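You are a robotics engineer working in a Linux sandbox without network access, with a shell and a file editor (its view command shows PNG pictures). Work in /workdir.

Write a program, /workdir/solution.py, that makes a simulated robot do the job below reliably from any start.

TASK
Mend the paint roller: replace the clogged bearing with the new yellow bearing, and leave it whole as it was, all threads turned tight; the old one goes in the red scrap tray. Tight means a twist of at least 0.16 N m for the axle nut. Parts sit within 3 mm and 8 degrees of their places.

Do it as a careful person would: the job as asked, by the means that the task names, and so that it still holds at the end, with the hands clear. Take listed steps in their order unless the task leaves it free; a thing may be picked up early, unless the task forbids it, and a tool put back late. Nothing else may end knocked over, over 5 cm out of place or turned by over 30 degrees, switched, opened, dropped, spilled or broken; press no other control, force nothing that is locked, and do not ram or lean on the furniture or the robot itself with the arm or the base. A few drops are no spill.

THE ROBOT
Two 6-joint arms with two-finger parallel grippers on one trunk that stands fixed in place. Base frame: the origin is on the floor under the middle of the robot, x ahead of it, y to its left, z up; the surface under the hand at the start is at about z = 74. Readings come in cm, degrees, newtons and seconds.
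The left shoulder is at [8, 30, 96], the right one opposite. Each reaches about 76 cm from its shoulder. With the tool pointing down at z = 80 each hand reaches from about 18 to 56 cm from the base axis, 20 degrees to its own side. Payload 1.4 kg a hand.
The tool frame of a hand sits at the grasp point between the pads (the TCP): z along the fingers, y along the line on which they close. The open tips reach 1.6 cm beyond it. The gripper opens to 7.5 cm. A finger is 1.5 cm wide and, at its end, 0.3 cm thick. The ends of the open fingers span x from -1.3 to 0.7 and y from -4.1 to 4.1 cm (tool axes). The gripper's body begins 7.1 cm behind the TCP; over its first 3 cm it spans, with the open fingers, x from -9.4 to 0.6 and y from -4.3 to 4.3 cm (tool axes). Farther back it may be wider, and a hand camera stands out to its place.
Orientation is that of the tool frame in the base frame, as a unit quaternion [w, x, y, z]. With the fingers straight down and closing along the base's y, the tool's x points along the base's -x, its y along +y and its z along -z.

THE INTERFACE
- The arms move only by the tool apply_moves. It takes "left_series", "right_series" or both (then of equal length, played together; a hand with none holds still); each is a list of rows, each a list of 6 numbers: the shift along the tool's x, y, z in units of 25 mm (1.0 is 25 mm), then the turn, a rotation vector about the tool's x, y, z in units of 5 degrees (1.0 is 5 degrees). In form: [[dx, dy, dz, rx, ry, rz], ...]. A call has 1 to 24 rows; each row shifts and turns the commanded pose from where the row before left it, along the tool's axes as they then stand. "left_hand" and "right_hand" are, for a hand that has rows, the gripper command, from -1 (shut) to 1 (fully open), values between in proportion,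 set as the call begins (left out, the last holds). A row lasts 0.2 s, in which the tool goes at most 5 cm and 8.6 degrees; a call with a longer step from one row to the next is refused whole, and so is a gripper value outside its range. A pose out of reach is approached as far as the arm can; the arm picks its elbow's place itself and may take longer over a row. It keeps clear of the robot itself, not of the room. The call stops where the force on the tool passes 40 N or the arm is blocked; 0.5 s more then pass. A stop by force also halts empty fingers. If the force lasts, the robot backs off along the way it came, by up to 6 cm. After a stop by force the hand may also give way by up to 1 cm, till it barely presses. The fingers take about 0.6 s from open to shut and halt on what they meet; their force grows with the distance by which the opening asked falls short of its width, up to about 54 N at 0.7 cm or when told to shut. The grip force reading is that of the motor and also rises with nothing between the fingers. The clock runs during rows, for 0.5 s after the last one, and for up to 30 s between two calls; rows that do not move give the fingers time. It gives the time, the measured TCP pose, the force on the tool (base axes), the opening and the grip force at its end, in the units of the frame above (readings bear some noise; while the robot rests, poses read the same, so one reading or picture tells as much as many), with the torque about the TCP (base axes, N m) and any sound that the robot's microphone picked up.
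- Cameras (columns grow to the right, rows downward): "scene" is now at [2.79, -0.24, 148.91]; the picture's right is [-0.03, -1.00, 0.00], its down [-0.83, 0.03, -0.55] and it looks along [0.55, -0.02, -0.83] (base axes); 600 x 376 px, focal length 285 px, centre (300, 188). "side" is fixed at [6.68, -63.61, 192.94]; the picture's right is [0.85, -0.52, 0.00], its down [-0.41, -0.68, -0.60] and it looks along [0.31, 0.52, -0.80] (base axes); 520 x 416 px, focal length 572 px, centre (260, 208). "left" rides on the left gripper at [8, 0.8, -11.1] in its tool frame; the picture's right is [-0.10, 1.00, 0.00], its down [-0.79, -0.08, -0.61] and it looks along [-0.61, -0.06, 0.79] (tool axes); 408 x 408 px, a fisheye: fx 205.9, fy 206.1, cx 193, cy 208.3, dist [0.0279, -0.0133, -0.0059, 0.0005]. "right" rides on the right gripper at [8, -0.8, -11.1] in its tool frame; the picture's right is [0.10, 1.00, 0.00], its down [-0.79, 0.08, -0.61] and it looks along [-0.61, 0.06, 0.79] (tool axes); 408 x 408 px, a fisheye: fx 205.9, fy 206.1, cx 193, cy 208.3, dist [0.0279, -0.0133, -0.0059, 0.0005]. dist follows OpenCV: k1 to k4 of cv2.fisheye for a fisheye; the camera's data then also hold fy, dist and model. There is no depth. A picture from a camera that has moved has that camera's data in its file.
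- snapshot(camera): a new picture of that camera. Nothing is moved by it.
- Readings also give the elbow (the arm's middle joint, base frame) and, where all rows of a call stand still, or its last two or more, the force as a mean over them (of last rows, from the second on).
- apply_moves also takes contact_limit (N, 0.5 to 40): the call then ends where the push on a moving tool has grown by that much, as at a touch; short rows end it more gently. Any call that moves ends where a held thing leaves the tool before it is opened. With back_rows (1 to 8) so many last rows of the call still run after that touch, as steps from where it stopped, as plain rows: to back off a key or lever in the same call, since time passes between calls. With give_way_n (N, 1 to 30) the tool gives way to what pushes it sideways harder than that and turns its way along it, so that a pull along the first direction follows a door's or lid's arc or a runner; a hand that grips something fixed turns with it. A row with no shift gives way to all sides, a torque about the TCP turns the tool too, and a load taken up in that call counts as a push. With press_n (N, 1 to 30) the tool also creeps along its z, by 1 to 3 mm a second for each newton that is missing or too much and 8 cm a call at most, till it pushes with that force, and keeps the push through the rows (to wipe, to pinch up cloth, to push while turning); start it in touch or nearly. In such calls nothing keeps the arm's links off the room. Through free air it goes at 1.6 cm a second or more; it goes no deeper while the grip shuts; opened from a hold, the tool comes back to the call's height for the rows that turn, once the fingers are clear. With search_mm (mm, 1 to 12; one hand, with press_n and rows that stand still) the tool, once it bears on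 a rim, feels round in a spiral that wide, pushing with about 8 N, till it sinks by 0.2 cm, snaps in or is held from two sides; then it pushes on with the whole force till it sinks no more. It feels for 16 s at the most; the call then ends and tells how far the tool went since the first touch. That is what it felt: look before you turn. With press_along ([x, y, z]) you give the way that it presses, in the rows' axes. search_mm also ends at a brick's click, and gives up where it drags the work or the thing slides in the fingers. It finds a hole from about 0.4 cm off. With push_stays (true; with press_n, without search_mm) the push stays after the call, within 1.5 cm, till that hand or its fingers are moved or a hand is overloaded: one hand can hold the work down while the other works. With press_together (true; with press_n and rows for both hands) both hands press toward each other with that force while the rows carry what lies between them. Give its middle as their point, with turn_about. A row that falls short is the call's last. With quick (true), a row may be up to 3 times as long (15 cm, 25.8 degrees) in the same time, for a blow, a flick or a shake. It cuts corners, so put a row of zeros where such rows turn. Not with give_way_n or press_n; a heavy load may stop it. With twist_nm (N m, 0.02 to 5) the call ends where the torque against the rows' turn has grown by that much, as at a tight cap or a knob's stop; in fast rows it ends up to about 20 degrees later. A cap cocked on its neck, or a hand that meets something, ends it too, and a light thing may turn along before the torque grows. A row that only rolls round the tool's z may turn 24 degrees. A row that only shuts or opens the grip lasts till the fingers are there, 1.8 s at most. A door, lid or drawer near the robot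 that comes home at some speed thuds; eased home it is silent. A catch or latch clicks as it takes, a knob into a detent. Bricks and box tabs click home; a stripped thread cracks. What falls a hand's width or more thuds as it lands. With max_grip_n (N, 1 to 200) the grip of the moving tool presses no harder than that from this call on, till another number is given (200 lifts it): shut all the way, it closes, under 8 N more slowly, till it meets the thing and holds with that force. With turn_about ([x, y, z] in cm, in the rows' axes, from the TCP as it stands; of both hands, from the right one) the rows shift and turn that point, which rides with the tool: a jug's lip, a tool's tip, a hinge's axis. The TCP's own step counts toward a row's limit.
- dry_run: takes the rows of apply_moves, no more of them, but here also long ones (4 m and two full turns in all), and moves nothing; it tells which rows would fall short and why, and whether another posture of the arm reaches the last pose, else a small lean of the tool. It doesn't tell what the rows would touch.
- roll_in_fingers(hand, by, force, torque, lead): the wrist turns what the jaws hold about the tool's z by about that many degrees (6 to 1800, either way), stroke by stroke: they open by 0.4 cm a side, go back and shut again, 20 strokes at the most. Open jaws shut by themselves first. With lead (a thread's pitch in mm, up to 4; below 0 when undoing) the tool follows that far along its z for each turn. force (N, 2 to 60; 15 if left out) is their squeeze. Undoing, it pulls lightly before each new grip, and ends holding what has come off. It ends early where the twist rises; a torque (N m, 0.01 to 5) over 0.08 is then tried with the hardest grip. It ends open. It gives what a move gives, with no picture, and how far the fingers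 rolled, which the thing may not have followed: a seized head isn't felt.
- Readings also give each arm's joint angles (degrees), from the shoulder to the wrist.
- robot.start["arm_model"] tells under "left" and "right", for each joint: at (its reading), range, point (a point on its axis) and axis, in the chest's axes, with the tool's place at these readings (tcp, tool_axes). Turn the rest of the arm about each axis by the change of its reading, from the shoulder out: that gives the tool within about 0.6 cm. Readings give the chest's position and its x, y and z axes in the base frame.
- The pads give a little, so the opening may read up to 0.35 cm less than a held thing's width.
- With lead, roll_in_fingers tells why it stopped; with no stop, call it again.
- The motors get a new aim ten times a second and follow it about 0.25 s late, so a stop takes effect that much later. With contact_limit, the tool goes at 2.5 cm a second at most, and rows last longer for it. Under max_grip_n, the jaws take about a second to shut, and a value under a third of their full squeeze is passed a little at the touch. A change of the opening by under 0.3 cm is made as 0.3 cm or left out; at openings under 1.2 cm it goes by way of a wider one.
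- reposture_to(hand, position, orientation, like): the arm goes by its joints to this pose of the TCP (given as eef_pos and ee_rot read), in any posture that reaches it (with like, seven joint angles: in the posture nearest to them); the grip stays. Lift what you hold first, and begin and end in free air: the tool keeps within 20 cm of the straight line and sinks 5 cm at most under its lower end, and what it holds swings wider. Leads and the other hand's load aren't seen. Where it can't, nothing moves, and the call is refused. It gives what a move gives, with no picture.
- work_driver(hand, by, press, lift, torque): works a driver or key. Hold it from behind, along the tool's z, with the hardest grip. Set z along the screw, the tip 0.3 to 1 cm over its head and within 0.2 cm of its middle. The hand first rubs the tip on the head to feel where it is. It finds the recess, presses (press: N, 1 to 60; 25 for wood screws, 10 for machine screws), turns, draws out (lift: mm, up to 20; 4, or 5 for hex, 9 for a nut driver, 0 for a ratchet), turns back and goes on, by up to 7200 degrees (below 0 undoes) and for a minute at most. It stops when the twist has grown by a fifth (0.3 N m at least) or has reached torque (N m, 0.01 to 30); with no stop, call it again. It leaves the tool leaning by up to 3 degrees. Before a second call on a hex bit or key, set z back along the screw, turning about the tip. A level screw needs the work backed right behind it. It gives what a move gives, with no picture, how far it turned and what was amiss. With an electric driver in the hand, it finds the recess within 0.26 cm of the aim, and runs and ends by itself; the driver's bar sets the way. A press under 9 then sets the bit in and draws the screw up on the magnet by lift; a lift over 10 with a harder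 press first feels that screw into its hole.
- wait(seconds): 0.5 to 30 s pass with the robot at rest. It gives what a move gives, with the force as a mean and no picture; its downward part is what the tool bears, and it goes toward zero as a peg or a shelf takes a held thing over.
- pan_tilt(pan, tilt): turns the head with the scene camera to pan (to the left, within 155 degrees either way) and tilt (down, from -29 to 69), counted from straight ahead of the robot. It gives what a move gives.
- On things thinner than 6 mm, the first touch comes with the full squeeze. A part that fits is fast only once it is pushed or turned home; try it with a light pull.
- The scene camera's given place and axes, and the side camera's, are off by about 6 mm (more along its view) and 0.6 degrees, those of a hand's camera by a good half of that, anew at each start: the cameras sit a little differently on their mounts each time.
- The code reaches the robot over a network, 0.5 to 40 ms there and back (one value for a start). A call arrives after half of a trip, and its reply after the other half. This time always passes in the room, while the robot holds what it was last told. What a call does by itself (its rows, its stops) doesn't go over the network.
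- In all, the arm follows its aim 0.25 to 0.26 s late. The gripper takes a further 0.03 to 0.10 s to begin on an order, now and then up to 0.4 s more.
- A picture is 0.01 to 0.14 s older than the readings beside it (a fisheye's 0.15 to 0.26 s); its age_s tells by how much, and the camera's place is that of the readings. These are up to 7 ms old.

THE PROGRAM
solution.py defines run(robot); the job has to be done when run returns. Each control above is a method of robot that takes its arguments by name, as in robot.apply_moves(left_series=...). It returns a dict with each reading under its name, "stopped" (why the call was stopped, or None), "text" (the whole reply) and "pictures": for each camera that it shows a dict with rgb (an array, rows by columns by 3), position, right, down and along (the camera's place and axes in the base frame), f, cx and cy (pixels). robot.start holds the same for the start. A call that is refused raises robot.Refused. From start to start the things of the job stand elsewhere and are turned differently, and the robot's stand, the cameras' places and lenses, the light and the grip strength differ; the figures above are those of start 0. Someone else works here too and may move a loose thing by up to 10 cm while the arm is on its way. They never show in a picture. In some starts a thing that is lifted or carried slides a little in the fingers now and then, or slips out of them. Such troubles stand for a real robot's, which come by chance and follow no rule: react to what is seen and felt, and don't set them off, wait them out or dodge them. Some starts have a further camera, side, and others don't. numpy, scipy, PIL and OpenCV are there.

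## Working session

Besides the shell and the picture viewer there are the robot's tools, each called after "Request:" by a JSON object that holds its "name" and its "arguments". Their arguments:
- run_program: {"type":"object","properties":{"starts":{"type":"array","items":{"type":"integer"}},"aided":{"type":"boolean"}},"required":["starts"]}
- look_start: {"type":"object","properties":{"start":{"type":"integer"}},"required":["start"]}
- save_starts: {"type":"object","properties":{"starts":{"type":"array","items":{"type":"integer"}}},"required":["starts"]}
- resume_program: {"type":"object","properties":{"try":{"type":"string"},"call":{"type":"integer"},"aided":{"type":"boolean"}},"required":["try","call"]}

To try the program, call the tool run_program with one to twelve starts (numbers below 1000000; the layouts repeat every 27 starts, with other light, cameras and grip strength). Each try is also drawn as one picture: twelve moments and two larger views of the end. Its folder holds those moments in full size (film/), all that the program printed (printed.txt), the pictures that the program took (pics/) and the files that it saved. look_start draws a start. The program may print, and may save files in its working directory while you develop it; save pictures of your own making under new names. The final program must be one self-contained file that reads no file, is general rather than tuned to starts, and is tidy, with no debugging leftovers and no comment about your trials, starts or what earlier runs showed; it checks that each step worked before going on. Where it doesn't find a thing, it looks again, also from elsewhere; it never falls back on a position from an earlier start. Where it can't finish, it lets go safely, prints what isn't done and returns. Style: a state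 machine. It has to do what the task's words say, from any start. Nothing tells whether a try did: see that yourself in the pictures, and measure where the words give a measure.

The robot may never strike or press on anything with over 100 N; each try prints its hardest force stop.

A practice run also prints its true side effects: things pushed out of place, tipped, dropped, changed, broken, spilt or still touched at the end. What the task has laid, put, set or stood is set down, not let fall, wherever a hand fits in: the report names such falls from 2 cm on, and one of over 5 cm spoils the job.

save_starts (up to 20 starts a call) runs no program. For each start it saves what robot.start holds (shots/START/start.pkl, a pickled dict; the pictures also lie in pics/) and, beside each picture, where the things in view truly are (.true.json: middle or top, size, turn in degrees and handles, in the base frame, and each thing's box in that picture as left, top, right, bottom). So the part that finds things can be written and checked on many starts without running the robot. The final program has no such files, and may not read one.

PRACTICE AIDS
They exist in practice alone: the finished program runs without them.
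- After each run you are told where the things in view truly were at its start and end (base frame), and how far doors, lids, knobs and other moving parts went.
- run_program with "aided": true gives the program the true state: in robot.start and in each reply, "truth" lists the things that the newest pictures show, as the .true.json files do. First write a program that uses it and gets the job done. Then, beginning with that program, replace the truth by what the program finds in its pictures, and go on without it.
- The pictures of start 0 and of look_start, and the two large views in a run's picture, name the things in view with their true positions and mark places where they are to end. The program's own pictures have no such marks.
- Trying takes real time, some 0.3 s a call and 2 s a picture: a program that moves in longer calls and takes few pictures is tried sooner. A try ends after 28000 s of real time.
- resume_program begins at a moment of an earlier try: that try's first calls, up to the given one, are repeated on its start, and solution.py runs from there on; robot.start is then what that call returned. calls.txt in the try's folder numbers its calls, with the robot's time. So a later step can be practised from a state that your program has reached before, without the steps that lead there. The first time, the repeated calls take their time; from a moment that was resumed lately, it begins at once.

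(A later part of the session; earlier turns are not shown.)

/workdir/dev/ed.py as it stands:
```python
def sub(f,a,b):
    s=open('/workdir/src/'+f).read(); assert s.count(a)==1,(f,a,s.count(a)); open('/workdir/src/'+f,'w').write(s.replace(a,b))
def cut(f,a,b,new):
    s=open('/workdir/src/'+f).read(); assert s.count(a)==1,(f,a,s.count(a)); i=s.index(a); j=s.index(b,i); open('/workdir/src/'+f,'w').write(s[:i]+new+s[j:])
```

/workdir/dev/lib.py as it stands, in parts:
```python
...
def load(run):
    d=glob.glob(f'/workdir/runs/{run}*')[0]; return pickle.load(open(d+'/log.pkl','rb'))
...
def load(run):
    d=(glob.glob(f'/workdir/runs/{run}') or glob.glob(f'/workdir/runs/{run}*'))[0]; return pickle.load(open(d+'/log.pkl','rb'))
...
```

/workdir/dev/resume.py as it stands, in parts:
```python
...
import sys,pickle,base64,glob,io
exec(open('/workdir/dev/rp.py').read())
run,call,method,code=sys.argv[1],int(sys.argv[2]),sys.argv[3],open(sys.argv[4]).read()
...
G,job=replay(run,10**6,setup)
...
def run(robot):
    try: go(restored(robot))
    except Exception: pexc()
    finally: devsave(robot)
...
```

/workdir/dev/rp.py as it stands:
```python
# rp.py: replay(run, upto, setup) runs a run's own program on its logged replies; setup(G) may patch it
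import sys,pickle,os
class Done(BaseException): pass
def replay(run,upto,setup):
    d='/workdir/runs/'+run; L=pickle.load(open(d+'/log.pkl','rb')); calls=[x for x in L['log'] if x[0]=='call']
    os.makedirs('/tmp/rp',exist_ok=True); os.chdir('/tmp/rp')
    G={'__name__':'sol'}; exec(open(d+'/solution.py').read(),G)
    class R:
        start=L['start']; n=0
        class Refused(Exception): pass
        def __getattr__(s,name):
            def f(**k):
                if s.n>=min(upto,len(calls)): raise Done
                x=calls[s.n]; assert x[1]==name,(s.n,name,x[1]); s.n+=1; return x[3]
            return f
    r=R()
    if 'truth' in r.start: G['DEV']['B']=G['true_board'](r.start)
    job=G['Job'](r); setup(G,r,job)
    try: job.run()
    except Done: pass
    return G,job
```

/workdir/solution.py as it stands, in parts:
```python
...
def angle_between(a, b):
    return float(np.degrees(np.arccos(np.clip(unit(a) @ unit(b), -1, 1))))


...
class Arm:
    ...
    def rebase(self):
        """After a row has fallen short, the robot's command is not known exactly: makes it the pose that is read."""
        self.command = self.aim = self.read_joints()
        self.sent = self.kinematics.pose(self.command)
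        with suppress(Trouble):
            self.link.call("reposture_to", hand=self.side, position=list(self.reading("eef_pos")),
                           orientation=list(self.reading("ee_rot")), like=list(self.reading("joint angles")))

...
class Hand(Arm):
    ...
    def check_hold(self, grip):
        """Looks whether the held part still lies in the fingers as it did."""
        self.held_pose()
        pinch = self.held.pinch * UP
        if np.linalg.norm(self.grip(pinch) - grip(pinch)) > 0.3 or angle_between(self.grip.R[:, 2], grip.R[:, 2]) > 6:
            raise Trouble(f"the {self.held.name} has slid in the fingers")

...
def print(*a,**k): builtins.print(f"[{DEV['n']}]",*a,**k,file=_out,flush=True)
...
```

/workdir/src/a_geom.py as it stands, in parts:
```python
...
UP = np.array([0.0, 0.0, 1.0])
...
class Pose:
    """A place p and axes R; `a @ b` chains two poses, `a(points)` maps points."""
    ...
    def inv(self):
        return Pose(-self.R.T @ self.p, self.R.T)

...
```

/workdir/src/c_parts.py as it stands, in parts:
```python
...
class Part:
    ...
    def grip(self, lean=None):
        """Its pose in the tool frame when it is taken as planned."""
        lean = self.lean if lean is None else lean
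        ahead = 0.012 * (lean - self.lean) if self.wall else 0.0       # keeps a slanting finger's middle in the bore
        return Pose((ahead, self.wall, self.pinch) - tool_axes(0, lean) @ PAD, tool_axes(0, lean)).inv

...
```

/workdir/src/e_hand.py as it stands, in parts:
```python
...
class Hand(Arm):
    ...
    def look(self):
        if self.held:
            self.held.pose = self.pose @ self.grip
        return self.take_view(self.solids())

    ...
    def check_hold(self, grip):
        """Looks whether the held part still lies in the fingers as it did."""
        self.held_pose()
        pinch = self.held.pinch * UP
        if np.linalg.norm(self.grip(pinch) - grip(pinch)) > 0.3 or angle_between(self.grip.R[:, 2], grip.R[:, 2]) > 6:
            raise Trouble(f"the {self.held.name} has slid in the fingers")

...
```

```bash
cd /workdir && cat src/d_arm.py
```

```text
# ---------------------------------------------------------------- an arm

SHELF = (-7.2, -42.5, 85.0), (16.2, 42.5, 89.5)        # what the arms stand on, in the base frame


class Trouble(Exception):
    """A step did not work; the state machine decides how to go on."""
    weight = 1


class Stopped(Trouble):
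    """The robot ended a move early."""


class Lost(Trouble):
    """A part has been looked for from everywhere."""
    weight = 4


def fewest_steps(J, error, scatter=0.1):
    """The joint steps that best undo an error, given that each joint that moves adds its scatter."""
    best, least = np.zeros(6), np.inf
    for choice in range(1, 64):
        used = (choice >> np.arange(6)) & 1
        A = J * used
        step = np.linalg.solve(A.T @ A + np.eye(6), A.T @ error)
        cost = ((error - A @ step) ** 2).sum() + (A ** 2).sum(0) @ (scatter + 0.2 * abs(step)) ** 2
        if cost < least:
            best, least = step, cost
    return best


class Link:
    """The robot, with its newest readings."""

    def __init__(self, robot):
        self.robot, self.reply = robot, robot.start

    def call(self, name, **arguments):
        try:
            reply = getattr(self.robot, name)(**arguments)
        except self.robot.Refused as refusal:
            raise Trouble(f"{name} was refused: {refusal}")
        if "left_eef_pos" in reply:
            self.reply = reply
        return reply

    def view(self, camera):
        return View(self.call("snapshot", camera=camera)["pictures"][camera])


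class Arm:
    """Moves a hand to true poses in the work frame.

    A Kalman filter, fed by the hand camera's views of the board, learns how the readings differ from the truth.
    Its state: joint offsets, the joints' momentary play, the board's pose, the camera's mount, a momentary shift,
    and the place of the roller's base plate, which can creep on the board.
    """
    OFFSETS, PLAY, BOARD, MOUNT, SHIFT, PLATE = (slice(*s) for s in ((0, 6), (6, 12), (12, 18), (18, 24), (24, 27), (27, 30)))
    SPREAD = np.array([1.0, 1.2, 1.5, 2.5, 3.0, 2.0] + [0.2, 0.12, 0.15, 0.25, 0.25, 0.3]
                      + [0.9, 0.9, 0.5, 0.2, 0.2, 0.7] + [0.04] * 3 + [0.25] * 3 + [0.05] * 3 + [0.03, 0.03, 0.1])
    PASSING = np.r_[6:12, 24:27]
    FRICTION = np.array([0.25, 0.85, 0.7, 0.6, 0.5, 0.5])      # about the degrees by which a joint trails its command
    STIFFNESS = np.array([1.4, 1.4, 1.4, 0.17, 0.17, 0.17])    # about the N m that it exerts for each degree more

    def __init__(self, link, side):
        self.link, self.side = link, side
        self.kinematics = Kinematics(link.robot.start, side)
        self.home = self.command = self.aim = self.read_joints()
        self.sent = self.kinematics.pose(self.command)
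        self.trail = np.array([-self.FRICTION, self.FRICTION])
        self.given_mounts = [self.read_pose().inv @ View(link.robot.start["pictures"][side]).pose]
        self.mount = self.given_mounts[0]
        self.board, self.opening, self.state, self.woods = Pose(), 7.5, np.zeros(30), []
        self.forget()

    # -- readings

    def reading(self, name):
        return self.link.reply[f"{self.side}_{name}"]

    def read_pose(self):
        w, x, y, z = self.reading("ee_rot")
        return Pose(self.reading("eef_pos"), Rotation.from_quat([x, y, z, w]).as_matrix())

    def read_joints(self):
        """The joint angles, sharpened by the tool's place, which is read more finely."""
        q = np.array(self.reading("joint angles"))[REAL_JOINTS]
        pose, points, axes = self.kinematics.chain(q)
        J = np.vstack([np.radians(np.cross(axes, pose.p - points)).T * 8, axes.T])
        error = pose.step_to(self.read_pose()) * [8, 8, 8, 1, 1, 1]
        return q + np.linalg.solve(J.T @ J + np.eye(6), J.T @ error)

    @property
    def width(self):
        return self.reading("width")

    @property
    def shoulder(self):
        return self.board.inv(self.kinematics.points[0])

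    def body(self, board):
        """Solids, in the axes of `board`, round this arm's links and round the shelf that it stands on."""
        tool, joints, _ = self.kinematics.chain(self.read_joints())
        ends = board.inv(np.vstack([joints[0] - 3 * UP, joints[1:4], tool((-3, 0, -12)), tool((-1, 0, 1.6))]))
        solids = [Box(board.inv, *SHELF)]
        for a, b, radius in zip(ends, ends[1:], (5, 4, 4, 5, 7)):
            axes = turn(unit(np.cross(UP, b - a)) * angle_between(UP, b - a))
            solids.append(Cylinder(Pose(a, axes), radius, -2, np.linalg.norm(b - a) + 2))
        return solids

    # -- from readings to the truth and back

    def camera_at(self, q, state):
        flange = self.kinematics.pose(q + state[self.OFFSETS] + state[self.PLAY])
        tool = (self.board.nudged(state[self.BOARD]).inv @ flange).shifted(state[self.SHIFT])
        return tool @ self.mount.nudged(state[self.MOUNT])

    def tool_at(self, q):
        return self.camera_at(q, self.state) @ self.true_mount.inv

    @property
    def true_mount(self):
        return self.mount.nudged(self.state[self.MOUNT])

    @property
    def pose(self):
        return self.tool_at(self.read_joints())

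    @property
    def plate(self):
        x, y, heading = self.state[self.PLATE]
        return upright(x, y, 0, heading)

    def joints_for(self, pose, seed=None):
        """The joint readings at which the tool truly has that pose, and the margin there (negative: out of reach).

        A wrist that would have to bend down a little too far lets the tool lean outward instead.
        """
        error = self.state[self.OFFSETS] + self.state[self.PLAY]
        goal = self.board.nudged(self.state[self.BOARD]) @ pose.shifted(-self.state[self.SHIFT])
        q, reached = self.kinematics.solve(goal, (self.aim if seed is None else seed) + error)
        for _ in range(3):
            excess = q[3] - error[3] + 2.6 - self.kinematics.limits[3, 1]
            if not reached or not 0.1 < excess < 9:
                break
            goal = goal.nudged(np.r_[0, 0, 0, -0.37 * excess * self.kinematics.chain(q)[2][3]])
            q, reached = self.kinematics.solve(goal, q)
        return q - error, self.kinematics.margin(q - error) if reached else -90.0

    # -- looking

    def forget(self):
        self.state[:self.PLATE.start] = 0
        self.covariance, self.seen_from = np.diag(self.SPREAD ** 2), self.command

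    def doubt_plate(self):
        """Lets the next pictures find the base plate anew."""
        self.covariance[self.PLATE, self.PLATE] += np.diag([1.5, 1.5, 5.0]) ** 2

    def calibrate_mount(self):
        mount, share = fit_mount(self.link.view(self.side), self.given_mounts[0], self.width)
        if share > 0.6:
            self.mount = mount
        return share > 0.6

    def take_view(self, solids):
        """Takes a picture, corrects the filter by it, and returns it with the camera's pose in the work frame."""
        self.link.call("wait", seconds=0.5)
        view = self.link.view(self.side)
        self.given_mounts.append(self.read_pose().inv @ view.pose)
        first = self.given_mounts[0]
        given = first.nudged(np.median([first.step_to(m) for m in self.given_mounts[:25]], axis=0))
        q = self.kinematics.solve(view.pose @ given.inv, self.read_joints())[0]
        self.age(q)
        guess, plate = self.camera_at(q, self.state), self.state[self.PLATE]

        def seen(state):
            return np.r_[guess.step_to(self.camera_at(q, state)), state[self.PLATE] - plate]

        H = derivative(lambda d: seen(self.state + d), 30)
        spread = H @ self.covariance @ H.T
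        view.free, view.screens = hand_mask(view, self.true_mount, self.width), self.body(self.board)[2:4]
        step, information, view.agreement = fit_camera(view, guess, plate, spread, solids)
        if view.agreement > 0.5:
            gain = self.covariance @ H.T @ np.linalg.inv(spread)
            after = np.linalg.inv(np.linalg.inv(spread) + information)
            self.covariance = self.covariance - gain @ (spread - after) @ gain.T
            for _ in range(2):
                self.state = self.state + gain @ (step - seen(self.state))
        view.pose = self.camera_at(q, self.state)
        view.tool = view.pose @ self.true_mount.inv
        add_tints(view, solids, self.woods)
        return view

    def age(self, q):
        """Forgets the play the more, the farther the arm has gone since the last picture."""
        keep, noise = np.ones(30), np.zeros(30)
        keep[self.PASSING] = 0.9 * np.exp(-np.abs(q - self.seen_from).max() / 20)
        noise[self.PLATE] = 1.0
        self.seen_from = q
        self.state = self.state * keep
        self.covariance = self.covariance * np.outer(keep, keep) + np.diag((1 - keep ** 2 + noise ** 2) * self.SPREAD ** 2)

    # -- moving

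    def play(self, commands, rest=0, **options):
        """Sends joint-space commands as rows, then `rest` rows that stand still.

        The robot takes rows to 0.1 mm and 0.01 degrees, so they are rounded here, where the rounding can be made up for.
        """
        commands = list(commands)
        commands += [commands[-1] if commands else self.command] * rest
        while commands:
            commands = self.in_rows(commands)
            batch, commands, rows, sent = commands[:24], commands[24:], [], self.sent
            for q in batch:
                step = sent.inv @ self.kinematics.pose(q)
                shift, rotation = step.p.round(2), turn_of(step.R).round(2)
                rows.append([*(shift / 2.5).tolist(), *(rotation / 5).tolist()])
                sent = sent @ Pose(shift, turn(rotation))
            reply = self.link.call("apply_moves", **{f"{self.side}_series": rows}, **options)
            self.command, self.sent = q, sent
            if reply["stopped"] or "out of reach" in reply["text"]:
                self.rebase()
            if reply["stopped"]:
                raise Stopped(f"the {self.side} arm was stopped: {reply['stopped']}")

    def rebase(self):
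        """After a row has fallen short, the robot's command is not known exactly: makes it the pose that is read."""
        self.command = self.aim = self.read_joints()
        self.sent = self.kinematics.pose(self.command)
        with suppress(Trouble):
            self.link.call("reposture_to", hand=self.side, position=list(self.reading("eef_pos")),
                           orientation=list(self.reading("ee_rot")), like=list(self.reading("joint angles")))

    def in_rows(self, commands):
        """The commands, with those split that ask more than a row can do."""
        rows, last = [], self.command
        for q in commands:
            step = self.kinematics.pose(last).step_to(self.kinematics.pose(q))
            count = int(max(np.linalg.norm(step[:3]) / 4.8, np.linalg.norm(step[3:]) / 8.45)) + 1
            rows += list(np.linspace(last, q, count + 1)[1:])
            last = q
        return rows

    def trail_range(self, share):
        """That share of the range within which the joints trail their commands."""
        middle, half = self.trail.mean(0), (self.trail[1] - self.trail[0]) / 2
        return middle - share * half, middle + share * half

    def learn_trail(self, last_way):
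        """Notes how far the joints that have just gone some way through free air trail their commands.

        More than friction explains means that the robot's command is not the one that is reckoned here.
        """
        aim = self.aim
        if abs(aim - self.read_joints()).max() > 1.8:
            self.rebase()
            return self.follow([aim])
        moved = np.array([last_way < -1.0, last_way > 1.0])
        self.trail += 0.25 * moved * (self.command - self.read_joints() - self.trail)
        self.trail[1] = np.maximum(self.trail[1], self.trail[0] + 0.5 * self.FRICTION)

    def follow(self, path, rest=1, **options):
        """Goes through joint readings, one a row, leading each joint by most of its friction."""
        lead, commands = self.command - self.aim, []
        for q in path:
            lead = np.clip(lead + 3 * (q - self.aim), *self.trail_range(0.85))
            commands.append(q + lead)
            self.aim = q
        self.play(commands, rest, **options)

    def move(self, *poses, speed=2.0, rest=1, **options):
        """Goes through true poses along straight lines, by `speed` cm a row at the most."""
        here, path = self.tool_at(self.aim), [self.aim]
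        for pose in poses:
            way = here.step_to(pose)
            count = int(max(np.linalg.norm(way[:3]) / speed, np.linalg.norm(way[3:]) / min(8.0, 3 * speed))) + 1
            for k in range(1, count + 1):
                q, margin = self.joints_for(here.nudged(way * k / count), path[-1])
                if margin < 0:
                    raise Trouble(f"a pose is out of the {self.side} arm's reach")
                path.append(q)
            here = pose
        self.follow(path[1:], rest, **options)

    def settle(self, pose, within=0.05, height=0.1, tip=Pose(), tries=12):
        """Brings the tool, or a `tip` that rides on it, to a pose by the readings; returns the error that is left.

        The joints stick and slip, so they are nudged by short pulses from the middle of their friction's range.
        """
        scale = 1 / np.array([within, within, height] + [0.7 + 4 * within] * 3)
        middle, half = self.trail.mean(0), (self.trail[1] - self.trail[0]) / 2
        pose, boost = self.tool_at(self.joints_for(pose @ tip.inv)[0]) @ tip, np.ones(6)
        for _ in range(tries):
            q = self.read_joints()
            here = self.tool_at(q) @ tip
            error = here.step_to(pose) * scale
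            if max(np.hypot(*error[:2]), abs(error[2]), np.linalg.norm(error[3:])) < 1:
                break
            step = fewest_steps(derivative(lambda d: here.step_to(self.tool_at(q + d) @ tip) * scale, 6), error)
            far = abs(step) > 0.5
            pulse = np.sign(step) * half * boost + np.where(far, 1.0, 2.3) * step
            rows = [far * pulse] * (2 * far.any()) + [pulse, far * step]
            self.play([q + middle + row for row in rows])
            stuck = (self.read_joints() - q) * np.sign(step) < 0.3 * abs(step)
            boost = np.where(stuck, np.minimum(boost + 0.25, 2.0), 1.0)
        self.aim = self.read_joints()
        return (self.pose @ tip).step_to(pose)

    def set_opening(self, width, **options):
        self.opening = width
        self.play([], 3, **{f"{self.side}_hand": float(np.clip(width / 3.75 - 1, -1, 1))}, **options)

    def release(self, width):
        """Takes the push off the joints, so that they stay where they are, and opens the fingers."""
        self.aim = self.read_joints()
        self.play([self.aim + self.trail.mean(0)], 1)
        self.set_opening(width)
```

```bash
cd /workdir && cat > /tmp/go.py <<'E'
def go(job):
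    hand=job.hand
    job.link.reply=job.link.robot.start
    hand.rebase()
    def first():
        del job.survey
        hand.check_hold(hand.grip)
        print('no alarm')
    job.survey=first
    seat=job.seat
    job.seat=lambda: seat() and None
    job.run()
E
python3 dev/resume.py 056_start430 336 Hand.travel /tmp/go.py && python3 -m py_compile solution.py
```

```text
stopped at call 336
```

Request:
{"name": "resume_program", "arguments": {"try": "056_start430", "call": 337, "aided": true}}

```text
start 430: the program ran to its end; ended at 562 s after 3 calls; force stops 0; side effects: roller bearing is still touched; picture: runs/063_start430/film.png
truly, at the start (base frame, cm): new yellow bearing middle [45.2, -4.6, 75.7], turned 104.0 degrees; short roller sleeve middle [48.0, 18.0, 83.3], turned -90.0 degrees; black end bearing middle [48.0, 18.0, 88.3], turned -90.0 degrees; axle nut middle [48.0, 18.0, 89.7], turned -90.0 degrees; clogged bearing middle [48.0, 18.0, 78.7], turned -90.0 degrees; roller scrap top [56.0, -33.5, 75.3], turned -90.0 degrees; red scrap tray middle [56.0, -33.5, 76.0], turned -90.0 degrees; clamped roller frame middle [55.7, 18.0, 82.6], turned -90.0 degrees; roller work board middle [57.0, -8.0, 74.4], turned -90.0 degrees; wax pot middle [79.7, 27.0, 77.1], turned -90.0 degrees; green touch-up pot middle [79.7, 19.0, 77.5], turned -90.0 degrees
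truly, at the end (base frame, cm): new yellow bearing middle [44.1, 2.8, 93.6], turned 141.0 degrees; orange roller core middle [50.9, 9.3, 79.9], turned -109.0 degrees; short roller sleeve middle [50.8, 9.2, 79.8], turned -108.0 degrees; black end bearing middle [44.9, 31.4, 74.5], turned -65.0 degrees; axle nut middle [52.6, 31.5, 74.7], turned -67.0 degrees; clogged bearing middle [44.0, 2.9, 75.7], turned 31.0 degrees; roller scrap top [56.0, -33.5, 75.3], turned -90.0 degrees; roller work board middle [57.0, -8.0, 74.4], turned -90.0 degrees; clamped roller frame middle [55.8, 18.0, 82.6], turned -90.0 degrees; red scrap tray middle [56.0, -33.5, 76.0], turned -90.0 degrees; green touch-up pot middle [79.7, 19.0, 77.5], turned -90.0 degrees
```

```bash
cd /workdir && cat runs/063_start430/out.txt | cut -c1-260 | head -40; python3 - <<'E'
import pickle
L=pickle.load(open('/workdir/runs/056_start430/log.pkl','rb'))
calls=[x for x in L['log'] if x[0]=='call']
for n in range(333,342):
    r=calls[n-1][3]
    t=[t for t in r.get('truth',[]) if 'new yellow' in t['name']]
    print(n,calls[n-1][1],r.get('left_eef_pos'),r.get('left_ee_rot'),r.get('left_width'),r.get('left_finger_force'),t and (t[0]['centre'],t[0]['tilt']))
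E
cat src/c_parts.py
```

```text
[3]      fit new bearing [ -3.92 -15.23  17.69] tilt 9.2 moved [-0.01 -0.02  0.01] agree 0.95 col 1.00 | err [-0.09  0.08 -0.17] tilt 9 foot 17.4
[3] no alarm
333 apply_moves [45.01, -4.4, 77.1] [-0.042, 0.973, 0.215, 0.077] 2.52 7.7 ([45.2, -4.4, 75.9], 0)
334 apply_moves [44.97, -4.54, 79.01] [-0.044, 0.973, 0.214, 0.074] 2.52 7.7 ([45.2, -4.5, 77.7], 1)
335 wait [44.97, -4.54, 79.02] [-0.044, 0.973, 0.214, 0.074] 2.52 8.1 ([45.2, -4.5, 77.7], 1)
336 snapshot None None None None ([45.2, -4.5, 77.7], 1)
337 apply_moves [44.38, 2.93, 94.91] [0.008, 0.846, 0.528, 0.065] 2.47 3.2 ([44.3, 2.8, 93.3], 13)
338 apply_moves [42.63, 11.67, 94.65] [0.005, 0.109, 0.994, -0.018] 2.44 3.7 ([42.4, 11.1, 92.3], 24)
339 apply_moves [43.21, 12.75, 94.94] [-0.008, -0.098, 0.995, -0.034] 1.2 0.1 ([46.7, 11.5, 76.2], 14)
340 reposture_to [43.2, 12.76, 94.93] [-0.009, -0.099, 0.995, -0.033] 0.0 0.0 ([46.7, 11.5, 76.2], 14)
341 snapshot None None None None ([46.7, 11.5, 76.2], 14)


# ---------------------------------------------------------------- the roller's parts

AXLE_TOP, HUB_TOP = 15.25, 4.7
ABOVE_AXLE = AXLE_TOP + 1.5
TRAY, TRAY_HEIGHT, TRAY_FLOOR = (-5.0, 5.0, -5.0, 5.0), 2.2, 0.4
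SEARCHED = (-20.0, 26.0, -69.0, 29.0)      # the board and the table round it
BARE_TABLE = (-5.0, 6.0, 11.0, 18.0)       # beside the board's near end
PAD = np.array([0.05, 0.0, 1.15])      # where the pads pinch a part, in the tool frame
WOOD = np.array([-0.18, -0.44, 4.85])      # about the board's tints
CORE = np.array([0.0, 0.17, 0.0])      # where the core lies in the sleeve while their walls are pinched together


def soft(x):
    return np.clip(0.5 + x, 0, 1)


def add_tints(view, solids, woods):
    """Gives a picture its pixels' greenness, blueness and brightness.

    They are logarithms, counted from those of the board's wood, which the list `woods` gathers for this camera.
    """
    r, g, b = np.moveaxis(np.log(blur(view.rgb, 0.7) + 10), 2, 0)
    tints = np.stack([g - r, b - (r + g) / 2, (r + g + b) / 3], -1)
    spots = level_grid((-7, 24, -44, -6), 1.0).reshape(-1, 3)
    spots = spots[view.sees(spots, solids)]
    if len(spots) > 20:
        woods.append(np.median(view.look_up(tints, view.project(spots)), axis=0))
    view.tints = np.moveaxis(tints - np.median(woods or [WOOD], axis=0), 2, 0)


def golden(green, blue, light):
    yellow = soft((0.6 * np.minimum(light, 0) - 0.22 - blue) / 0.25)
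    glint = soft((light - 0.35) / 0.2) * soft((0.15 - blue) / 0.1)
    return np.maximum(yellow, glint) * soft((green + 0.25) / 0.15)


def red(green, blue, light):
    return soft((-0.4 - green) / 0.2)


def black(green, blue, light):
    return soft((blue - 0.2) / 0.2) * soft((-0.3 - light) / 0.5)


def cream(green, blue, light):
    return soft((blue - 0.13) / 0.12) * soft((light + 0.35) / 0.4) * soft((0.46 - blue) / 0.14)


def grey(green, blue, light):
    return soft((blue - 0.13) / 0.12) * soft((light + 0.55) / 0.4)


class Part:
    """A stack of cylinders (radius, from, to) about a bore; its pose is that of the middle of its underside.

    seat: its height on the axle; pinch: the pads' height on it; width: the opening that is read on it;
    lean: the hand's lean there; wall: for a tube that is pinched by its wall, how far that is from its middle.
    """

    def __init__(self, name, pieces, bore, colour, seat, pinch, width, lean, wall=0.0):
        self.name, self.pieces, self.bore, self.colour = name, pieces, bore, colour
        self.seat, self.pinch, self.width, self.lean, self.wall = seat, pinch, width, lean, wall
        self.radius, self.height = max(p[0] for p in pieces), max(p[2] for p in pieces)
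        self.opening = width + (1.0 if wall else 2.1)
        self.slack = 0.12 if wall else 0.06            # how closely it has to be aimed
        self.pose = None
        self.flats = None              # where it has eight flats: a heading at which the fingers meet two of them
        self.tried = []                # the headings at which the fingers have gone for it since they last held it

    def solids(self, pose=None):
        return [Cylinder(pose or self.pose, *piece) for piece in self.pieces]

    def grip(self, lean=None):
        """Its pose in the tool frame when it is taken as planned."""
        lean = self.lean if lean is None else lean
        ahead = 0.012 * (lean - self.lean) if self.wall else 0.0       # keeps a slanting finger's middle in the bore
        return Pose((ahead, self.wall, self.pinch) - tool_axes(0, lean) @ PAD, tool_axes(0, lean)).inv

    def edges(self, eye):
        """Its silhouette and the rim of its bore in its own frame: points, tangents and outward directions."""
        edges = []
        for radius, low, high in self.pieces:
            ring = circle(int(20 + 14 * radius))
            for z, up in ((low, -UP), (high, UP)):
                edges.append(np.hstack([radius * ring + z * UP, np.cross(UP, ring), ring + up]))
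            if np.hypot(*eye[:2]) > radius:
                for side in (-1, 1):
                    angle = np.arctan2(eye[1], eye[0]) + side * np.arccos(radius / np.hypot(*eye[:2]))
                    out = np.array([np.cos(angle), np.sin(angle), 0])
                    line = line_points(radius * out + low * UP, radius * out + high * UP, int((high - low) / 0.3) + 1)
                    edges.append(np.hstack([line, np.tile(np.r_[UP, out], (len(line), 1))]))
        edges = np.vstack(edges)
        for solid in self.solids(Pose()):
            edges = edges[~solid.hides(edges[:, :3], eye, 9.0)]
        if not -0.5 < eye[2] < self.height + 0.5:
            ring = circle(int(10 + 14 * self.bore))
            rim = self.bore * ring + (self.height if eye[2] > 0 else 0) * UP
            edges = np.vstack([edges, np.hstack([rim, np.cross(UP, ring), -ring])])
        return edges[:, :3], edges[:, 3:6], edges[:, 6:]

    def fit(self, view, guess, spread, solids, pivot=0.0):
        """Its pose in a picture, the share of its outline that agrees, and how well its colour does.

        The guess has that spread along its own axes, and about its x and y at the height `pivot`.
        """
        def pose_at(step):
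            return guess @ Pose(step[:3] + pivot * UP, turn([step[3], step[4], 0])) @ Pose(-pivot * UP)

        def outline(step):
            pose = pose_at(step)
            points, tangents, outward = self.edges(pose.inv(view.pose.p))
            seen = view.sees(pose(points), solids)
            normals = view.normals(points, tangents, outward, pose.inv @ view.pose)[seen]
            return lambda s: view.project(pose_at(s)(points[seen])) + s[5] * normals, normals

        def fitted(inside):
            return fit_outline(view, outline, np.diag(np.r_[spread, 0.25] ** 2), inside, colours, 7, 3.0,
                               ((3, 1.2), (2, 0.6), (2, 0.4), (2, 0.4)))[::2]

        likeness, colours = self.colour(*view.tints), blur(view.rgb, 0.6)
        step, agreement = fitted(likeness)
        if agreement < 0.7:
            step, agreement = max((step, agreement), fitted(None), key=lambda fit: fit[1])
        pixels_at, normals = outline(step)
        colour = view.look_up(likeness, pixels_at(step) - 2.5 * normals).mean() if len(normals) else 0.0
        return pose_at(step), agreement, colour

    def likely_places(self, view, solids):
        """Where a picture shows the part's colour in a patch of its size."""
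        likeness, grid = self.colour(*view.tints), level_grid(SEARCHED, 0.5)
        grid[inset(BOARD, grid) < 0, 2] = TABLE_TOP
        maps = [level_map(view, likeness, grid + z * UP, solids) for z in np.linspace(0.5, self.height - 1, 4)]
        around = disc(self.radius + 2.5, 0.5) & ~disc(self.radius + 1.0, 0.5)
        level = np.mean(maps, axis=0)
        return peaks(mean_over(level, disc(self.radius, 0.5)) - mean_over(level, around), grid, 4, 0.25)


def convincing(agreement, colour):
    """Whether a fit has found its part; a glint may take most of the colour from one with a clear outline."""
    return agreement > 0.45 and colour > (0.15 if agreement > 0.7 else 0.35)


def disc(radius, spacing):
    return np.linalg.norm(level_grid((-7, 7, -7, 7), spacing), axis=-1) <= radius


def peaks(score, grid, count, least):
    """The places of a map's highest peaks."""
    top = (score >= cv2.dilate(score, np.ones((9, 9), np.uint8))) & (score > least)
    return grid[top][np.argsort(-score[top])[:count]]


def level_map(view, image, grid, solids):
    """An image's values at the points of a grid; zero where they are hidden."""
    seen = view.sees(grid.reshape(-1, 3), solids).reshape(grid.shape[:2])
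    return view.look_up(image, view.project(grid)) * seen


def find_tray(view, solids):
    """The scrap tray's pose in a picture, or None."""
    redness, grid = red(*view.tints), level_grid(SEARCHED, 0.5, TRAY_HEIGHT / 2)
    score = mean_over(level_map(view, redness, grid, solids), disc(TRAY[1], 0.5))
    for place in peaks(score, grid, 2, 0.5):
        def pose_at(step):
            return upright(*place[:2] + step[:2], 0, step[2])

        def outline(step):
            pose = pose_at(step)
            points, outward = slab_edges(TRAY, (0, TRAY_HEIGHT), 0.5, pose.inv(view.pose.p))
            seen = view.sees(pose(points), solids)
            normals = view.normals(points, np.cross(outward, UP), outward, pose.inv @ view.pose)[seen]
            return lambda s: view.project(pose_at(s)(points[seen])) + (s[3] - 0.7) * normals, normals

        step, _, agreement = fit_outline(view, outline, np.diag([1.0, 1.0, 400.0, 0.25]), redness, blur(view.rgb, 0.6), 7, 3.0)
        if agreement > 0.45:
            return pose_at(step)


def circle(count):
    angles = np.arange(count) * 2 * np.pi / count
    return np.c_[np.cos(angles), np.sin(angles), np.zeros(count)]


def roller_parts():
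    """The sleeve counts as one part with the core inside it: the fingers pinch both their walls."""
    bearing = ((2.3, 0, 0.5), (1.25, 0.5, 1.7))
    return (Part("clogged bearing", bearing, 0.45, grey, 3.0, 1.2, 2.4, -12),
            Part("new bearing", bearing, 0.45, golden, 3.0, 1.2, 2.4, -12),
            Part("sleeve", ((2.8, 0.3, 9.6), (2.5, 0, 9.9)), 1.92, cream, 3.5, 9.55, 1.3, 20, wall=2.1),
            Part("end bearing", ((1.25, 0, 0.6), (2.31, 0.6, 1.1)), 0.44, black, 12.9, 1.07, 4.42, 10),
            Part("nut", ((0.75, 0, 0.5), (1.31, 0.5, 1.5)), 0.4, golden, 14.0, 0.92, 2.55, 10))


def frame_solids(plate):
    """The roller's frame: axle, wire, handle and base plate."""
    along = plate @ Pose(HANDLE_HEIGHT * UP, turn([0, 90, 0]))
    return [Cylinder(plate, 0.38, 0, AXLE_TOP), Cylinder(plate @ Pose((5.5, 0, 0)), 0.6, 0, 9.8), Cylinder(along, 1.8, 7, 20)]


def tray_walls(tray):
    return [Box(tray @ upright(0, 0, 0, heading), (TRAY[1] - 0.3, TRAY[2], 0), (TRAY[1], TRAY[3], TRAY_HEIGHT))
            for heading in (0, 90, 180, 270)]
```

```bash
cd /workdir && python3 - <<'E'
import pickle
for run in ('063_start430','062_start430'):
    L=pickle.load(open(f'/workdir/runs/{run}/log.pkl','rb'))
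    calls=[('call','start',None,L['start'])]+[x for x in L['log'] if x[0]=='call']
    for n,c in enumerate(calls[:20]):
        r=c[3]
        t=[t for t in r.get('truth',[]) if 'new yellow' in t['name']]
        print(n,c[1],r.get('clock'),r.get('left_eef_pos'),r.get('left_ee_rot'),r.get('left_width'),r.get('left_finger_force'),t and (t[0]['centre'],t[0]['tilt']))
E
tail -5 runs/063_start430/calls.txt
```

```text
0 start 560.6 [44.31, 2.94, 94.91] [0.009, 0.846, 0.528, 0.067] 2.52 7.2 ([44.2, 2.7, 93.6], 10)
1 reposture_to 561.4 [44.26, 2.98, 94.89] [0.008, 0.847, 0.528, 0.067] 2.52 7.9 ([44.1, 2.8, 93.6], 9)
2 wait 562.4 [44.26, 2.98, 94.9] [0.008, 0.847, 0.528, 0.067] 2.52 7.8 ([44.1, 2.8, 93.6], 9)
3 snapshot None None None None None ([44.1, 2.8, 93.6], 9)
0 start 554.7 [44.96, -4.52, 79.05] [-0.045, 0.973, 0.214, 0.074] 2.52 7.6 ([45.2, -4.5, 77.7], 1)
1 apply_moves 558.1 [44.57, -4.1, 91.18] [-0.031, 0.973, 0.216, 0.081] 2.52 7.5 ([44.7, -4.1, 89.9], 1)
2 wait 559.1 [44.57, -4.11, 91.19] [-0.031, 0.973, 0.216, 0.081] 2.52 7.6 ([44.7, -4.2, 89.9], 1)
3 snapshot None None None None None ([44.7, -4.2, 89.9], 1)
4 apply_moves 562.2 [44.46, 1.6, 95.08] [0.006, 0.884, 0.462, 0.074] 2.52 7.9 ([44.3, 1.4, 93.8], 8)
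5 wait 563.2 [44.46, 1.62, 95.05] [0.005, 0.884, 0.462, 0.073] 2.52 8.3 ([44.3, 1.4, 93.8], 8)
6 snapshot None None None None None ([44.3, 1.4, 93.8], 8)
7 apply_moves 566.3 [43.68, 7.6, 94.56] [0.021, 0.624, 0.781, 0.033] 2.52 8.1 ([43.4, 7.3, 93.1], 14)
8 wait 567.3 [43.68, 7.6, 94.56] [0.021, 0.624, 0.781, 0.033] 2.52 7.7 ([43.4, 7.3, 93.1], 14)
9 snapshot None None None None None ([43.4, 7.3, 93.1], 14)
10 apply_moves 570.4 [42.79, 10.92, 94.54] [0.015, 0.257, 0.966, -0.005] 2.52 7.9 ([42.4, 10.4, 93.0], 15)
11 wait 571.4 [42.78, 10.93, 94.53] [0.015, 0.256, 0.966, -0.005] 2.52 7.4 ([42.4, 10.4, 93.0], 15)
12 snapshot None None None None None ([42.4, 10.4, 93.0], 15)
13 apply_moves 574.3 [43.32, 12.68, 94.91] [-0.007, -0.116, 0.993, -0.035] 2.52 7.7 ([43.1, 12.1, 93.4], 13)
14 wait 575.3 [43.33, 12.68, 94.91] [-0.007, -0.116, 0.993, -0.035] 2.52 7.5 ([43.1, 12.1, 93.4], 13)
15 snapshot None None None None None ([43.1, 12.1, 93.4], 13)
16 apply_moves 578.2 [45.63, 14.9, 95.45] [-0.041, -0.473, 0.879, -0.052] 2.52 7.5 ([45.6, 14.3, 94.1], 7)
17 wait 579.2 [45.63, 14.9, 95.46] [-0.04, -0.474, 0.878, -0.052] 2.52 7.3 ([45.6, 14.3, 94.1], 7)
18 snapshot None None None None None ([45.6, 14.3, 94.1], 7)
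19 apply_moves 582.1 [47.9, 18.12, 94.07] [0.075, 0.712, -0.696, 0.055] 2.52 7.0 ([48.1, 17.6, 92.8], 1)
336 554.7 s snapshot
337 560.6 s apply_moves
338 561.4 s reposture_to
339 562.4 s wait
340 562.5 s snapshot
```

```bash
cd /workdir && nproc && cat > dev/slide.py <<'E'
# slide.py RUN: at each look between/after travels, how far the grip has changed, and whether a faked slide is found
import sys,numpy as np
exec(open('/workdir/dev/rp.py').read())
run=sys.argv[1]; rng=np.random.default_rng(1); out=[]
def setup(G,r,job):
    H=G['Hand']; hp=H.held_pose; tr=H.travel; Pose=G['Pose']; UP=G['UP']; st={}
    def travel(self,goal):
        st['g']=self.grip if self.held else None
        return tr(self,goal)
    def held_pose(self):
        g0=st.pop('g',None); look=self.look; keep={}
        def look2():
            keep['v']=look(); return keep['v']
        self.look=look2
        try: p=hp(self)
        finally: del self.look
        if g0 is not None:
            part=self.held; pinch=part.pinch*UP; g1=self.grip; pose1=part.pose
            d=g0.inv(g1(pinch))-pinch; a=G['angle_between'](g1.R[:,2],g0.R[:,2])
            res=[]
            for dz,dx,ang in ((0.3,0,3),(0.5,0,9),(0.7,0,-9),(0.2,0.3,0)):
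                self.grip=g1@Pose(pinch+(dx,0,dz),G['turn']([0,ang,0]))@Pose(-pinch); self.look=lambda:keep['v']
                hp(self); del self.look
                res.append('%.2f/%.0f'%(np.linalg.norm(self.grip(pinch)-g1(pinch)),G['angle_between'](g1.R[:,2],self.grip.R[:,2])))
            self.grip=g1; part.pose=pose1
            print(run,r.n,'%-16s'%part.name,'change',d.round(2),'%.1f'%a,'| left after fake slide',*res,flush=True)
        return p
    H.travel=travel; H.held_pose=held_pose
replay(run,10**6,setup)
E
for r in $(ls runs | grep ^056_); do echo $r; done | timeout 560 xargs -P 4 -I{} sh -c 'python3 dev/slide.py {} > /tmp/sl_{}.txt 2>&1'; cat /tmp/sl_056*.txt | sort -k3,4 | cut -c10-150
```

```text
2
425 284 clogged bearing  change [-0.05 -0.02  0.01] 0.2 | left after fake slide 0.28/2 0.50/8 0.09/0 0.15/0
425 791 clogged bearing  change [ 0.04 -0.01  0.01] 0.3 | left after fake slide 0.28/3 0.47/9 0.10/0 0.12/0
426 289 clogged bearing  change [-0.03 -0.04 -0.02] 0.4 | left after fake slide 0.27/3 0.01/1 0.31/5 0.13/0
426 773 clogged bearing  change [-0.03  0.03  0.02] 0.6 | left after fake slide 0.28/3 0.13/4 0.08/1 0.12/0
427 352 clogged bearing  change [-0.    0.01  0.03] 0.4 | left after fake slide 0.29/3 0.08/12 0.18/1 0.16/0
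427 772 clogged bearing  change [-0.39 -0.04  0.38] 1.4 | left after fake slide 0.29/3 0.16/1 0.16/1 0.13/0
428 301 clogged bearing  change [ 0.   -0.01  0.  ] 0.6 | left after fake slide 0.28/2 0.49/8 0.05/0 0.14/0
428 755 clogged bearing  change [ 0.02 -0.   -0.  ] 0.4 | left after fake slide 0.38/3 0.48/9 0.36/2 0.12/0
429 288 clogged bearing  change [ 0.02 -0.01 -0.  ] 0.4 | left after fake slide 0.28/2 0.48/10 0.04/0 0.14/0
429 769 clogged bearing  change [ 0.02 -0.02  0.  ] 0.4 | left after fake slide 0.29/3 0.46/9 0.08/1 0.11/0
430 301 clogged bearing  change [ 0.01 -0.02 -0.02] 0.6 | left after fake slide 0.26/2 0.03/1 0.02/0 0.13/1
431 296 clogged bearing  change [-0.   -0.02  0.02] 0.2 | left after fake slide 0.28/2 0.50/8 0.08/0 0.14/0
431 908 clogged bearing  change [0.03 0.   0.  ] 0.3 | left after fake slide 0.30/3 0.47/9 0.12/0 0.12/0
432 285 clogged bearing  change [ 0.02 -0.01  0.01] 0.5 | left after fake slide 0.29/3 0.11/1 0.11/0 0.16/0
432 768 clogged bearing  change [-0.03  0.    0.01] 0.3 | left after fake slide 0.28/3 0.47/10 0.12/0 0.12/0
433 329 clogged bearing  change [ 0.07 -0.01  0.  ] 0.0 | left after fake slide 0.28/3 0.12/3 0.10/1 0.14/0
433 874 clogged bearing  change [0.03 0.01 0.  ] 0.1 | left after fake slide 0.29/3 0.11/2 0.05/1 0.11/0
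444 293 clogged bearing  change [ 0.01 -0.    0.01] 0.1 | left after fake slide 0.04/0 0.50/9 0.07/0 0.14/0
444 736 clogged bearing  change [-0.02  0.02  0.03] 0.4 | left after fake slide 0.28/3 0.46/9 0.16/1 0.14/0
445 298 clogged bearing  change [ 0.01 -0.   -0.01] 0.1 | left after fake slide 0.27/3 0.49/9 0.68/9 0.14/0
445 749 clogged bearing  change [0.02 0.   0.  ] 0.2 | left after fake slide 0.27/3 0.08/2 0.04/0 0.10/0
425 201 end bearing      change [-0.01 -0.01  0.01] 0.0 | left after fake slide 0.31/3 0.18/1 0.11/0 0.13/0
425 475 end bearing      change [ 0.  0. -0.] 0.1 | left after fake slide 0.31/3 0.14/1 0.06/0 0.11/0
426 212 end bearing      change [-0.01  0.    0.01] 0.0 | left after fake slide 0.32/2 0.18/1 0.12/0 0.12/0
426 450 end bearing      change [-0. -0.  0.] 0.1 | left after fake slide 0.32/3 0.18/1 0.09/0 0.12/0
427 197 end bearing      change [-0.01 -0.01  0.02] 0.2 | left after fake slide 0.31/2 0.17/1 0.12/1 0.12/0
427 506 end bearing      change [ 0.01  0.   -0.01] 0.1 | left after fake slide 0.30/3 0.10/1 0.01/0 0.10/0
428 225 end bearing      change [-0.01 -0.01  0.02] 0.0 | left after fake slide 0.32/2 0.15/1 0.11/0 0.12/0
428 466 end bearing      change [-0.01  0.01  0.01] 0.1 | left after fake slide 0.32/3 0.18/1 0.13/1 0.12/0
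429 213 end bearing      change [-0.02 -0.    0.02] 0.1 | left after fake slide 0.32/2 0.20/1 0.15/1 0.13/1
429 491 end bearing      change [ 0.01  0.   -0.  ] 0.4 | left after fake slide 0.31/3 0.17/1 0.10/1 0.12/1
430 227 end bearing      change [-0.01 -0.01  0.02] 0.1 | left after fake slide 0.32/3 0.23/2 0.15/1 0.13/0
431 219 end bearing      change [-0.02 -0.01  0.02] 0.0 | left after fake slide 0.33/2 0.24/1 0.20/1 0.14/0
431 530 end bearing      change [-0.02  0.    0.01] 0.1 | left after fake slide 0.32/3 0.24/2 0.17/1 0.13/0
432 205 end bearing      change [ 0.    0.01 -0.  ] 0.3 | left after fake slide 0.32/2 0.14/1 0.08/0 0.12/0
432 467 end bearing      change [-0.   -0.01  0.  ] 0.1 | left after fake slide 0.31/3 0.15/1 0.07/0 0.12/0
433 224 end bearing      change [-0.   -0.02  0.01] 0.1 | left after fake slide 0.32/2 0.13/1 0.06/0 0.12/0
433 560 end bearing      change [ 0.01  0.   -0.01] 0.2 | left after fake slide 0.31/3 0.13/1 0.04/0 0.11/0
444 211 end bearing      change [-0.01 -0.01  0.01] 0.1 | left after fake slide 0.32/3 0.18/1 0.12/1 0.12/0
444 474 end bearing      change [-0.01 -0.    0.02] 0.2 | left after fake slide 0.32/2 0.16/1 0.10/0 0.12/0
445 223 end bearing      change [-0.   -0.01 -0.02] 0.2 | left after fake slide 0.32/3 0.12/1 0.03/0 0.12/0
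445 473 end bearing      change [-0.01 -0.    0.01] 0.2 | left after fake slide 0.30/3 0.16/1 0.11/0 0.12/0
425 323 new bearing      change [-0.02  0.    0.01] 0.1 | left after fake slide 0.26/2 0.06/1 0.14/1 0.15/0
426 330 new bearing      change [-0.02 -0.01  0.01] 0.1 | left after fake slide 0.26/3 0.05/1 0.11/0 0.15/0
427 388 new bearing      change [-0.02  0.01 -0.  ] 0.1 | left after fake slide 0.25/3 0.02/1 0.06/1 0.12/0
428 336 new bearing      change [-0.01  0.    0.02] 0.2 | left after fake slide 0.27/3 0.05/1 0.10/1 0.13/0
429 328 new bearing      change [-0.01  0.01 -0.  ] 0.1 | left after fake slide 0.27/3 0.04/0 0.07/1 0.14/0
431 332 new bearing      change [-0.01  0.03  0.02] 0.7 | left after fake slide 0.30/3 0.21/2 0.17/1 0.10/0
431 368 new bearing      change [-0.02 -0.    0.03] 0.1 | left after fake slide 0.27/3 0.10/0 0.71/8 0.15/0
432 321 new bearing      change [-0.09  0.02 -0.04] 0.7 | left after fake slide 0.26/3 0.12/2 0.11/3 0.14/2
433 364 new bearing      change [-0.01  0.03 -0.01] 0.4 | left after fake slide 0.27/3 0.02/1 0.04/0 0.14/0
444 329 new bearing      change [-0.01 -0.    0.02] 0.5 | left after fake slide 0.28/3 0.09/2 0.09/0 0.14/1
445 339 new bearing      change [-0.01  0.    0.02] 0.5 | left after fake slide 0.28/3 0.49/8 0.21/1 0.17/1
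425 168 nut              change [0.02 0.   0.02] 0.1 | left after fake slide 0.32/3 0.18/2 0.10/1 0.13/0
425 562 nut              change [ 0.01  0.   -0.01] 0.1 | left after fake slide 0.31/3 0.08/1 0.01/1 0.11/0
426 178 nut              change [-0.12  0.02 -0.02] 0.3 | left after fake slide 0.10/1 0.59/9 0.09/3 0.14/0
426 513 nut              change [ 0.01 -0.01 -0.  ] 0.2 | left after fake slide 0.31/3 0.08/1 0.02/1 0.11/0
427 161 nut              change [0.   0.01 0.01] 0.3 | left after fake slide 0.31/3 0.11/1 0.03/1 0.11/0
427 552 nut              change [ 0.01 -0.01 -0.02] 0.0 | left after fake slide 0.30/3 0.02/1 0.07/1 0.10/0
428 190 nut              change [-0.    0.01  0.02] 0.2 | left after fake slide 0.34/3 0.30/2 0.20/0 0.14/0
428 532 nut              change [ 0.01 -0.01 -0.  ] 0.3 | left after fake slide 0.31/3 0.05/0 0.06/2 0.11/0
429 178 nut              change [ 0.02  0.   -0.01] 0.1 | left after fake slide 0.30/3 0.10/2 0.00/1 0.10/0
429 558 nut              change [ 0.01 -0.    0.  ] 0.2 | left after fake slide 0.31/3 0.09/1 0.00/1 0.11/0
430 195 nut              change [0.01 0.02 0.01] 0.0 | left after fake slide 0.32/3 0.25/2 0.15/0 0.13/0
431 185 nut              change [0.   0.01 0.02] 0.2 | left after fake slide 0.32/3 0.23/2 0.13/1 0.14/0
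431 633 nut              change [-0.    0.01  0.  ] 0.2 | left after fake slide 0.31/3 0.12/1 0.03/2 0.12/0
432 170 nut              change [0.03 0.01 0.  ] 0.0 | left after fake slide 0.30/3 0.13/2 0.03/1 0.11/0
432 521 nut              change [-0.14 -0.01 -0.07] 0.1 | left after fake slide 0.23/2 0.12/1 0.25/3 0.10/0
433 185 nut              change [ 0.05  0.   -0.01] 0.2 | left after fake slide 0.30/3 0.07/2 0.04/1 0.09/0
433 631 nut              change [ 0.02  0.01 -0.01] 0.0 | left after fake slide 0.31/3 0.05/1 0.05/1 0.11/0
444 177 nut              change [ 0.02  0.03 -0.  ] 0.1 | left after fake slide 0.30/3 0.06/1 0.04/1 0.10/0
444 524 nut              change [-0.   -0.01 -0.02] 0.0 | left after fake slide 0.29/3 0.04/1 0.04/1 0.10/0
445 188 nut              change [ 0.01  0.01 -0.01] 0.0 | left after fake slide 0.31/3 0.08/2 0.03/1 0.11/0
445 524 nut              change [-0.01 -0.    0.01] 0.0 | left after fake slide 0.33/3 0.26/2 0.14/0 0.13/0
425 244 sleeve           change [ 0.01 -0.    0.  ] 0.3 | left after fake slide 0.17/0 0.04/0 0.05/0 0.11/0
425 390 sleeve           change [-0.01  0.    0.06] 1.1 | left after fake slide 0.19/0 0.12/0 0.13/0 0.11/0
426 253 sleeve           change [ 0.02  0.   -0.02] 0.2 | left after fake slide 0.15/0 0.02/0 0.01/0 0.08/0
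426 393 sleeve           change [ 0.03 -0.02  0.04] 1.0 | left after fake slide 0.21/0 0.06/0 0.08/0 0.10/0
427 315 sleeve           change [-0.02  0.01 -0.01] 0.7 | left after fake slide 0.18/0 0.02/0 0.04/0 0.10/0
427 444 sleeve           change [ 0.01 -0.01  0.04] 0.8 | left after fake slide 0.17/0 0.08/0 0.09/0 0.09/0
428 266 sleeve           change [ 0.03 -0.01 -0.01] 0.5 | left after fake slide 0.14/0 0.03/0 0.00/0 0.06/0
428 399 sleeve           change [ 0.01 -0.01  0.04] 0.7 | left after fake slide 0.21/0 0.10/0 0.12/0 0.11/0
429 253 sleeve           change [ 0.02 -0.01 -0.01] 0.1 | left after fake slide 0.15/0 0.01/0 0.00/0 0.07/0
429 426 sleeve           change [-0.02 -0.01  0.04] 0.3 | left after fake slide 0.18/0 0.06/0 0.07/0 0.09/0
430 261 sleeve           change [0.   0.01 0.01] 0.1 | left after fake slide 0.18/0 0.04/0 0.05/0 0.09/0
431 260 sleeve           change [-0.01 -0.    0.05] 0.3 | left after fake slide 0.14/0 0.06/0 0.07/0 0.09/0
431 466 sleeve           change [ 0.01 -0.01  0.03] 0.9 | left after fake slide 0.17/0 0.04/0 0.06/0 0.08/0
432 246 sleeve           change [-0.01 -0.    0.02] 0.7 | left after fake slide 0.18/0 0.04/0 0.05/0 0.09/0
432 396 sleeve           change [ 0.05 -0.01  0.02] 1.6 | left after fake slide 0.17/0 0.03/0 0.04/0 0.08/0
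433 288 sleeve           change [ 0.01 -0.    0.01] 0.3 | left after fake slide 0.16/0 0.03/0 0.06/0 0.08/0
433 481 sleeve           change [-0.   -0.01  0.03] 0.6 | left after fake slide 0.17/0 0.08/0 0.10/0 0.10/0
444 251 sleeve           change [-0.01  0.01  0.03] 0.3 | left after fake slide 0.18/0 0.06/0 0.07/0 0.09/0
444 396 sleeve           change [ 0.01 -0.01  0.06] 1.6 | left after fake slide 0.13/0 0.06/0 0.08/0 0.08/0
445 259 sleeve           change [-0.03  0.02  0.05] 0.1 | left after fake slide 0.17/0 0.08/0 0.09/0 0.10/0
445 396 sleeve           change [ 0.   -0.01  0.02] 0.7 | left after fake slide 0.14/0 0.03/0 0.05/0 0.07/0
```

```bash
cd /workdir && python3 - <<'E'
exec(open('/workdir/dev/ed.py').read())
sub('e_hand.py',"> 0.3 or angle_between(self.grip.R[:, 2], grip.R[:, 2]) > 6:","> 0.18 or angle_between(self.grip.R[:, 2], grip.R[:, 2]) > 5:")
E
grep -n "0.18 or" src/e_hand.py; cat > /tmp/go.py <<'E'
def go(job):
    hand=job.hand
    job.link.reply=job.link.robot.start
    hand.rebase()
    def first():
        del job.survey
        hand.check_hold(hand.grip@Pose((0,0,0.3)))
        print('no alarm')
    job.survey=first
    seat=job.seat
    job.seat=lambda: seat() and None
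    job.run()
E
python3 dev/resume.py 056_start430 336 Hand.travel /tmp/go.py && python3 -m py_compile solution.py
```

```text
277:        if np.linalg.norm(self.grip(pinch) - grip(pinch)) > 0.18 or angle_between(self.grip.R[:, 2], grip.R[:, 2]) > 5:
stopped at call 336
```

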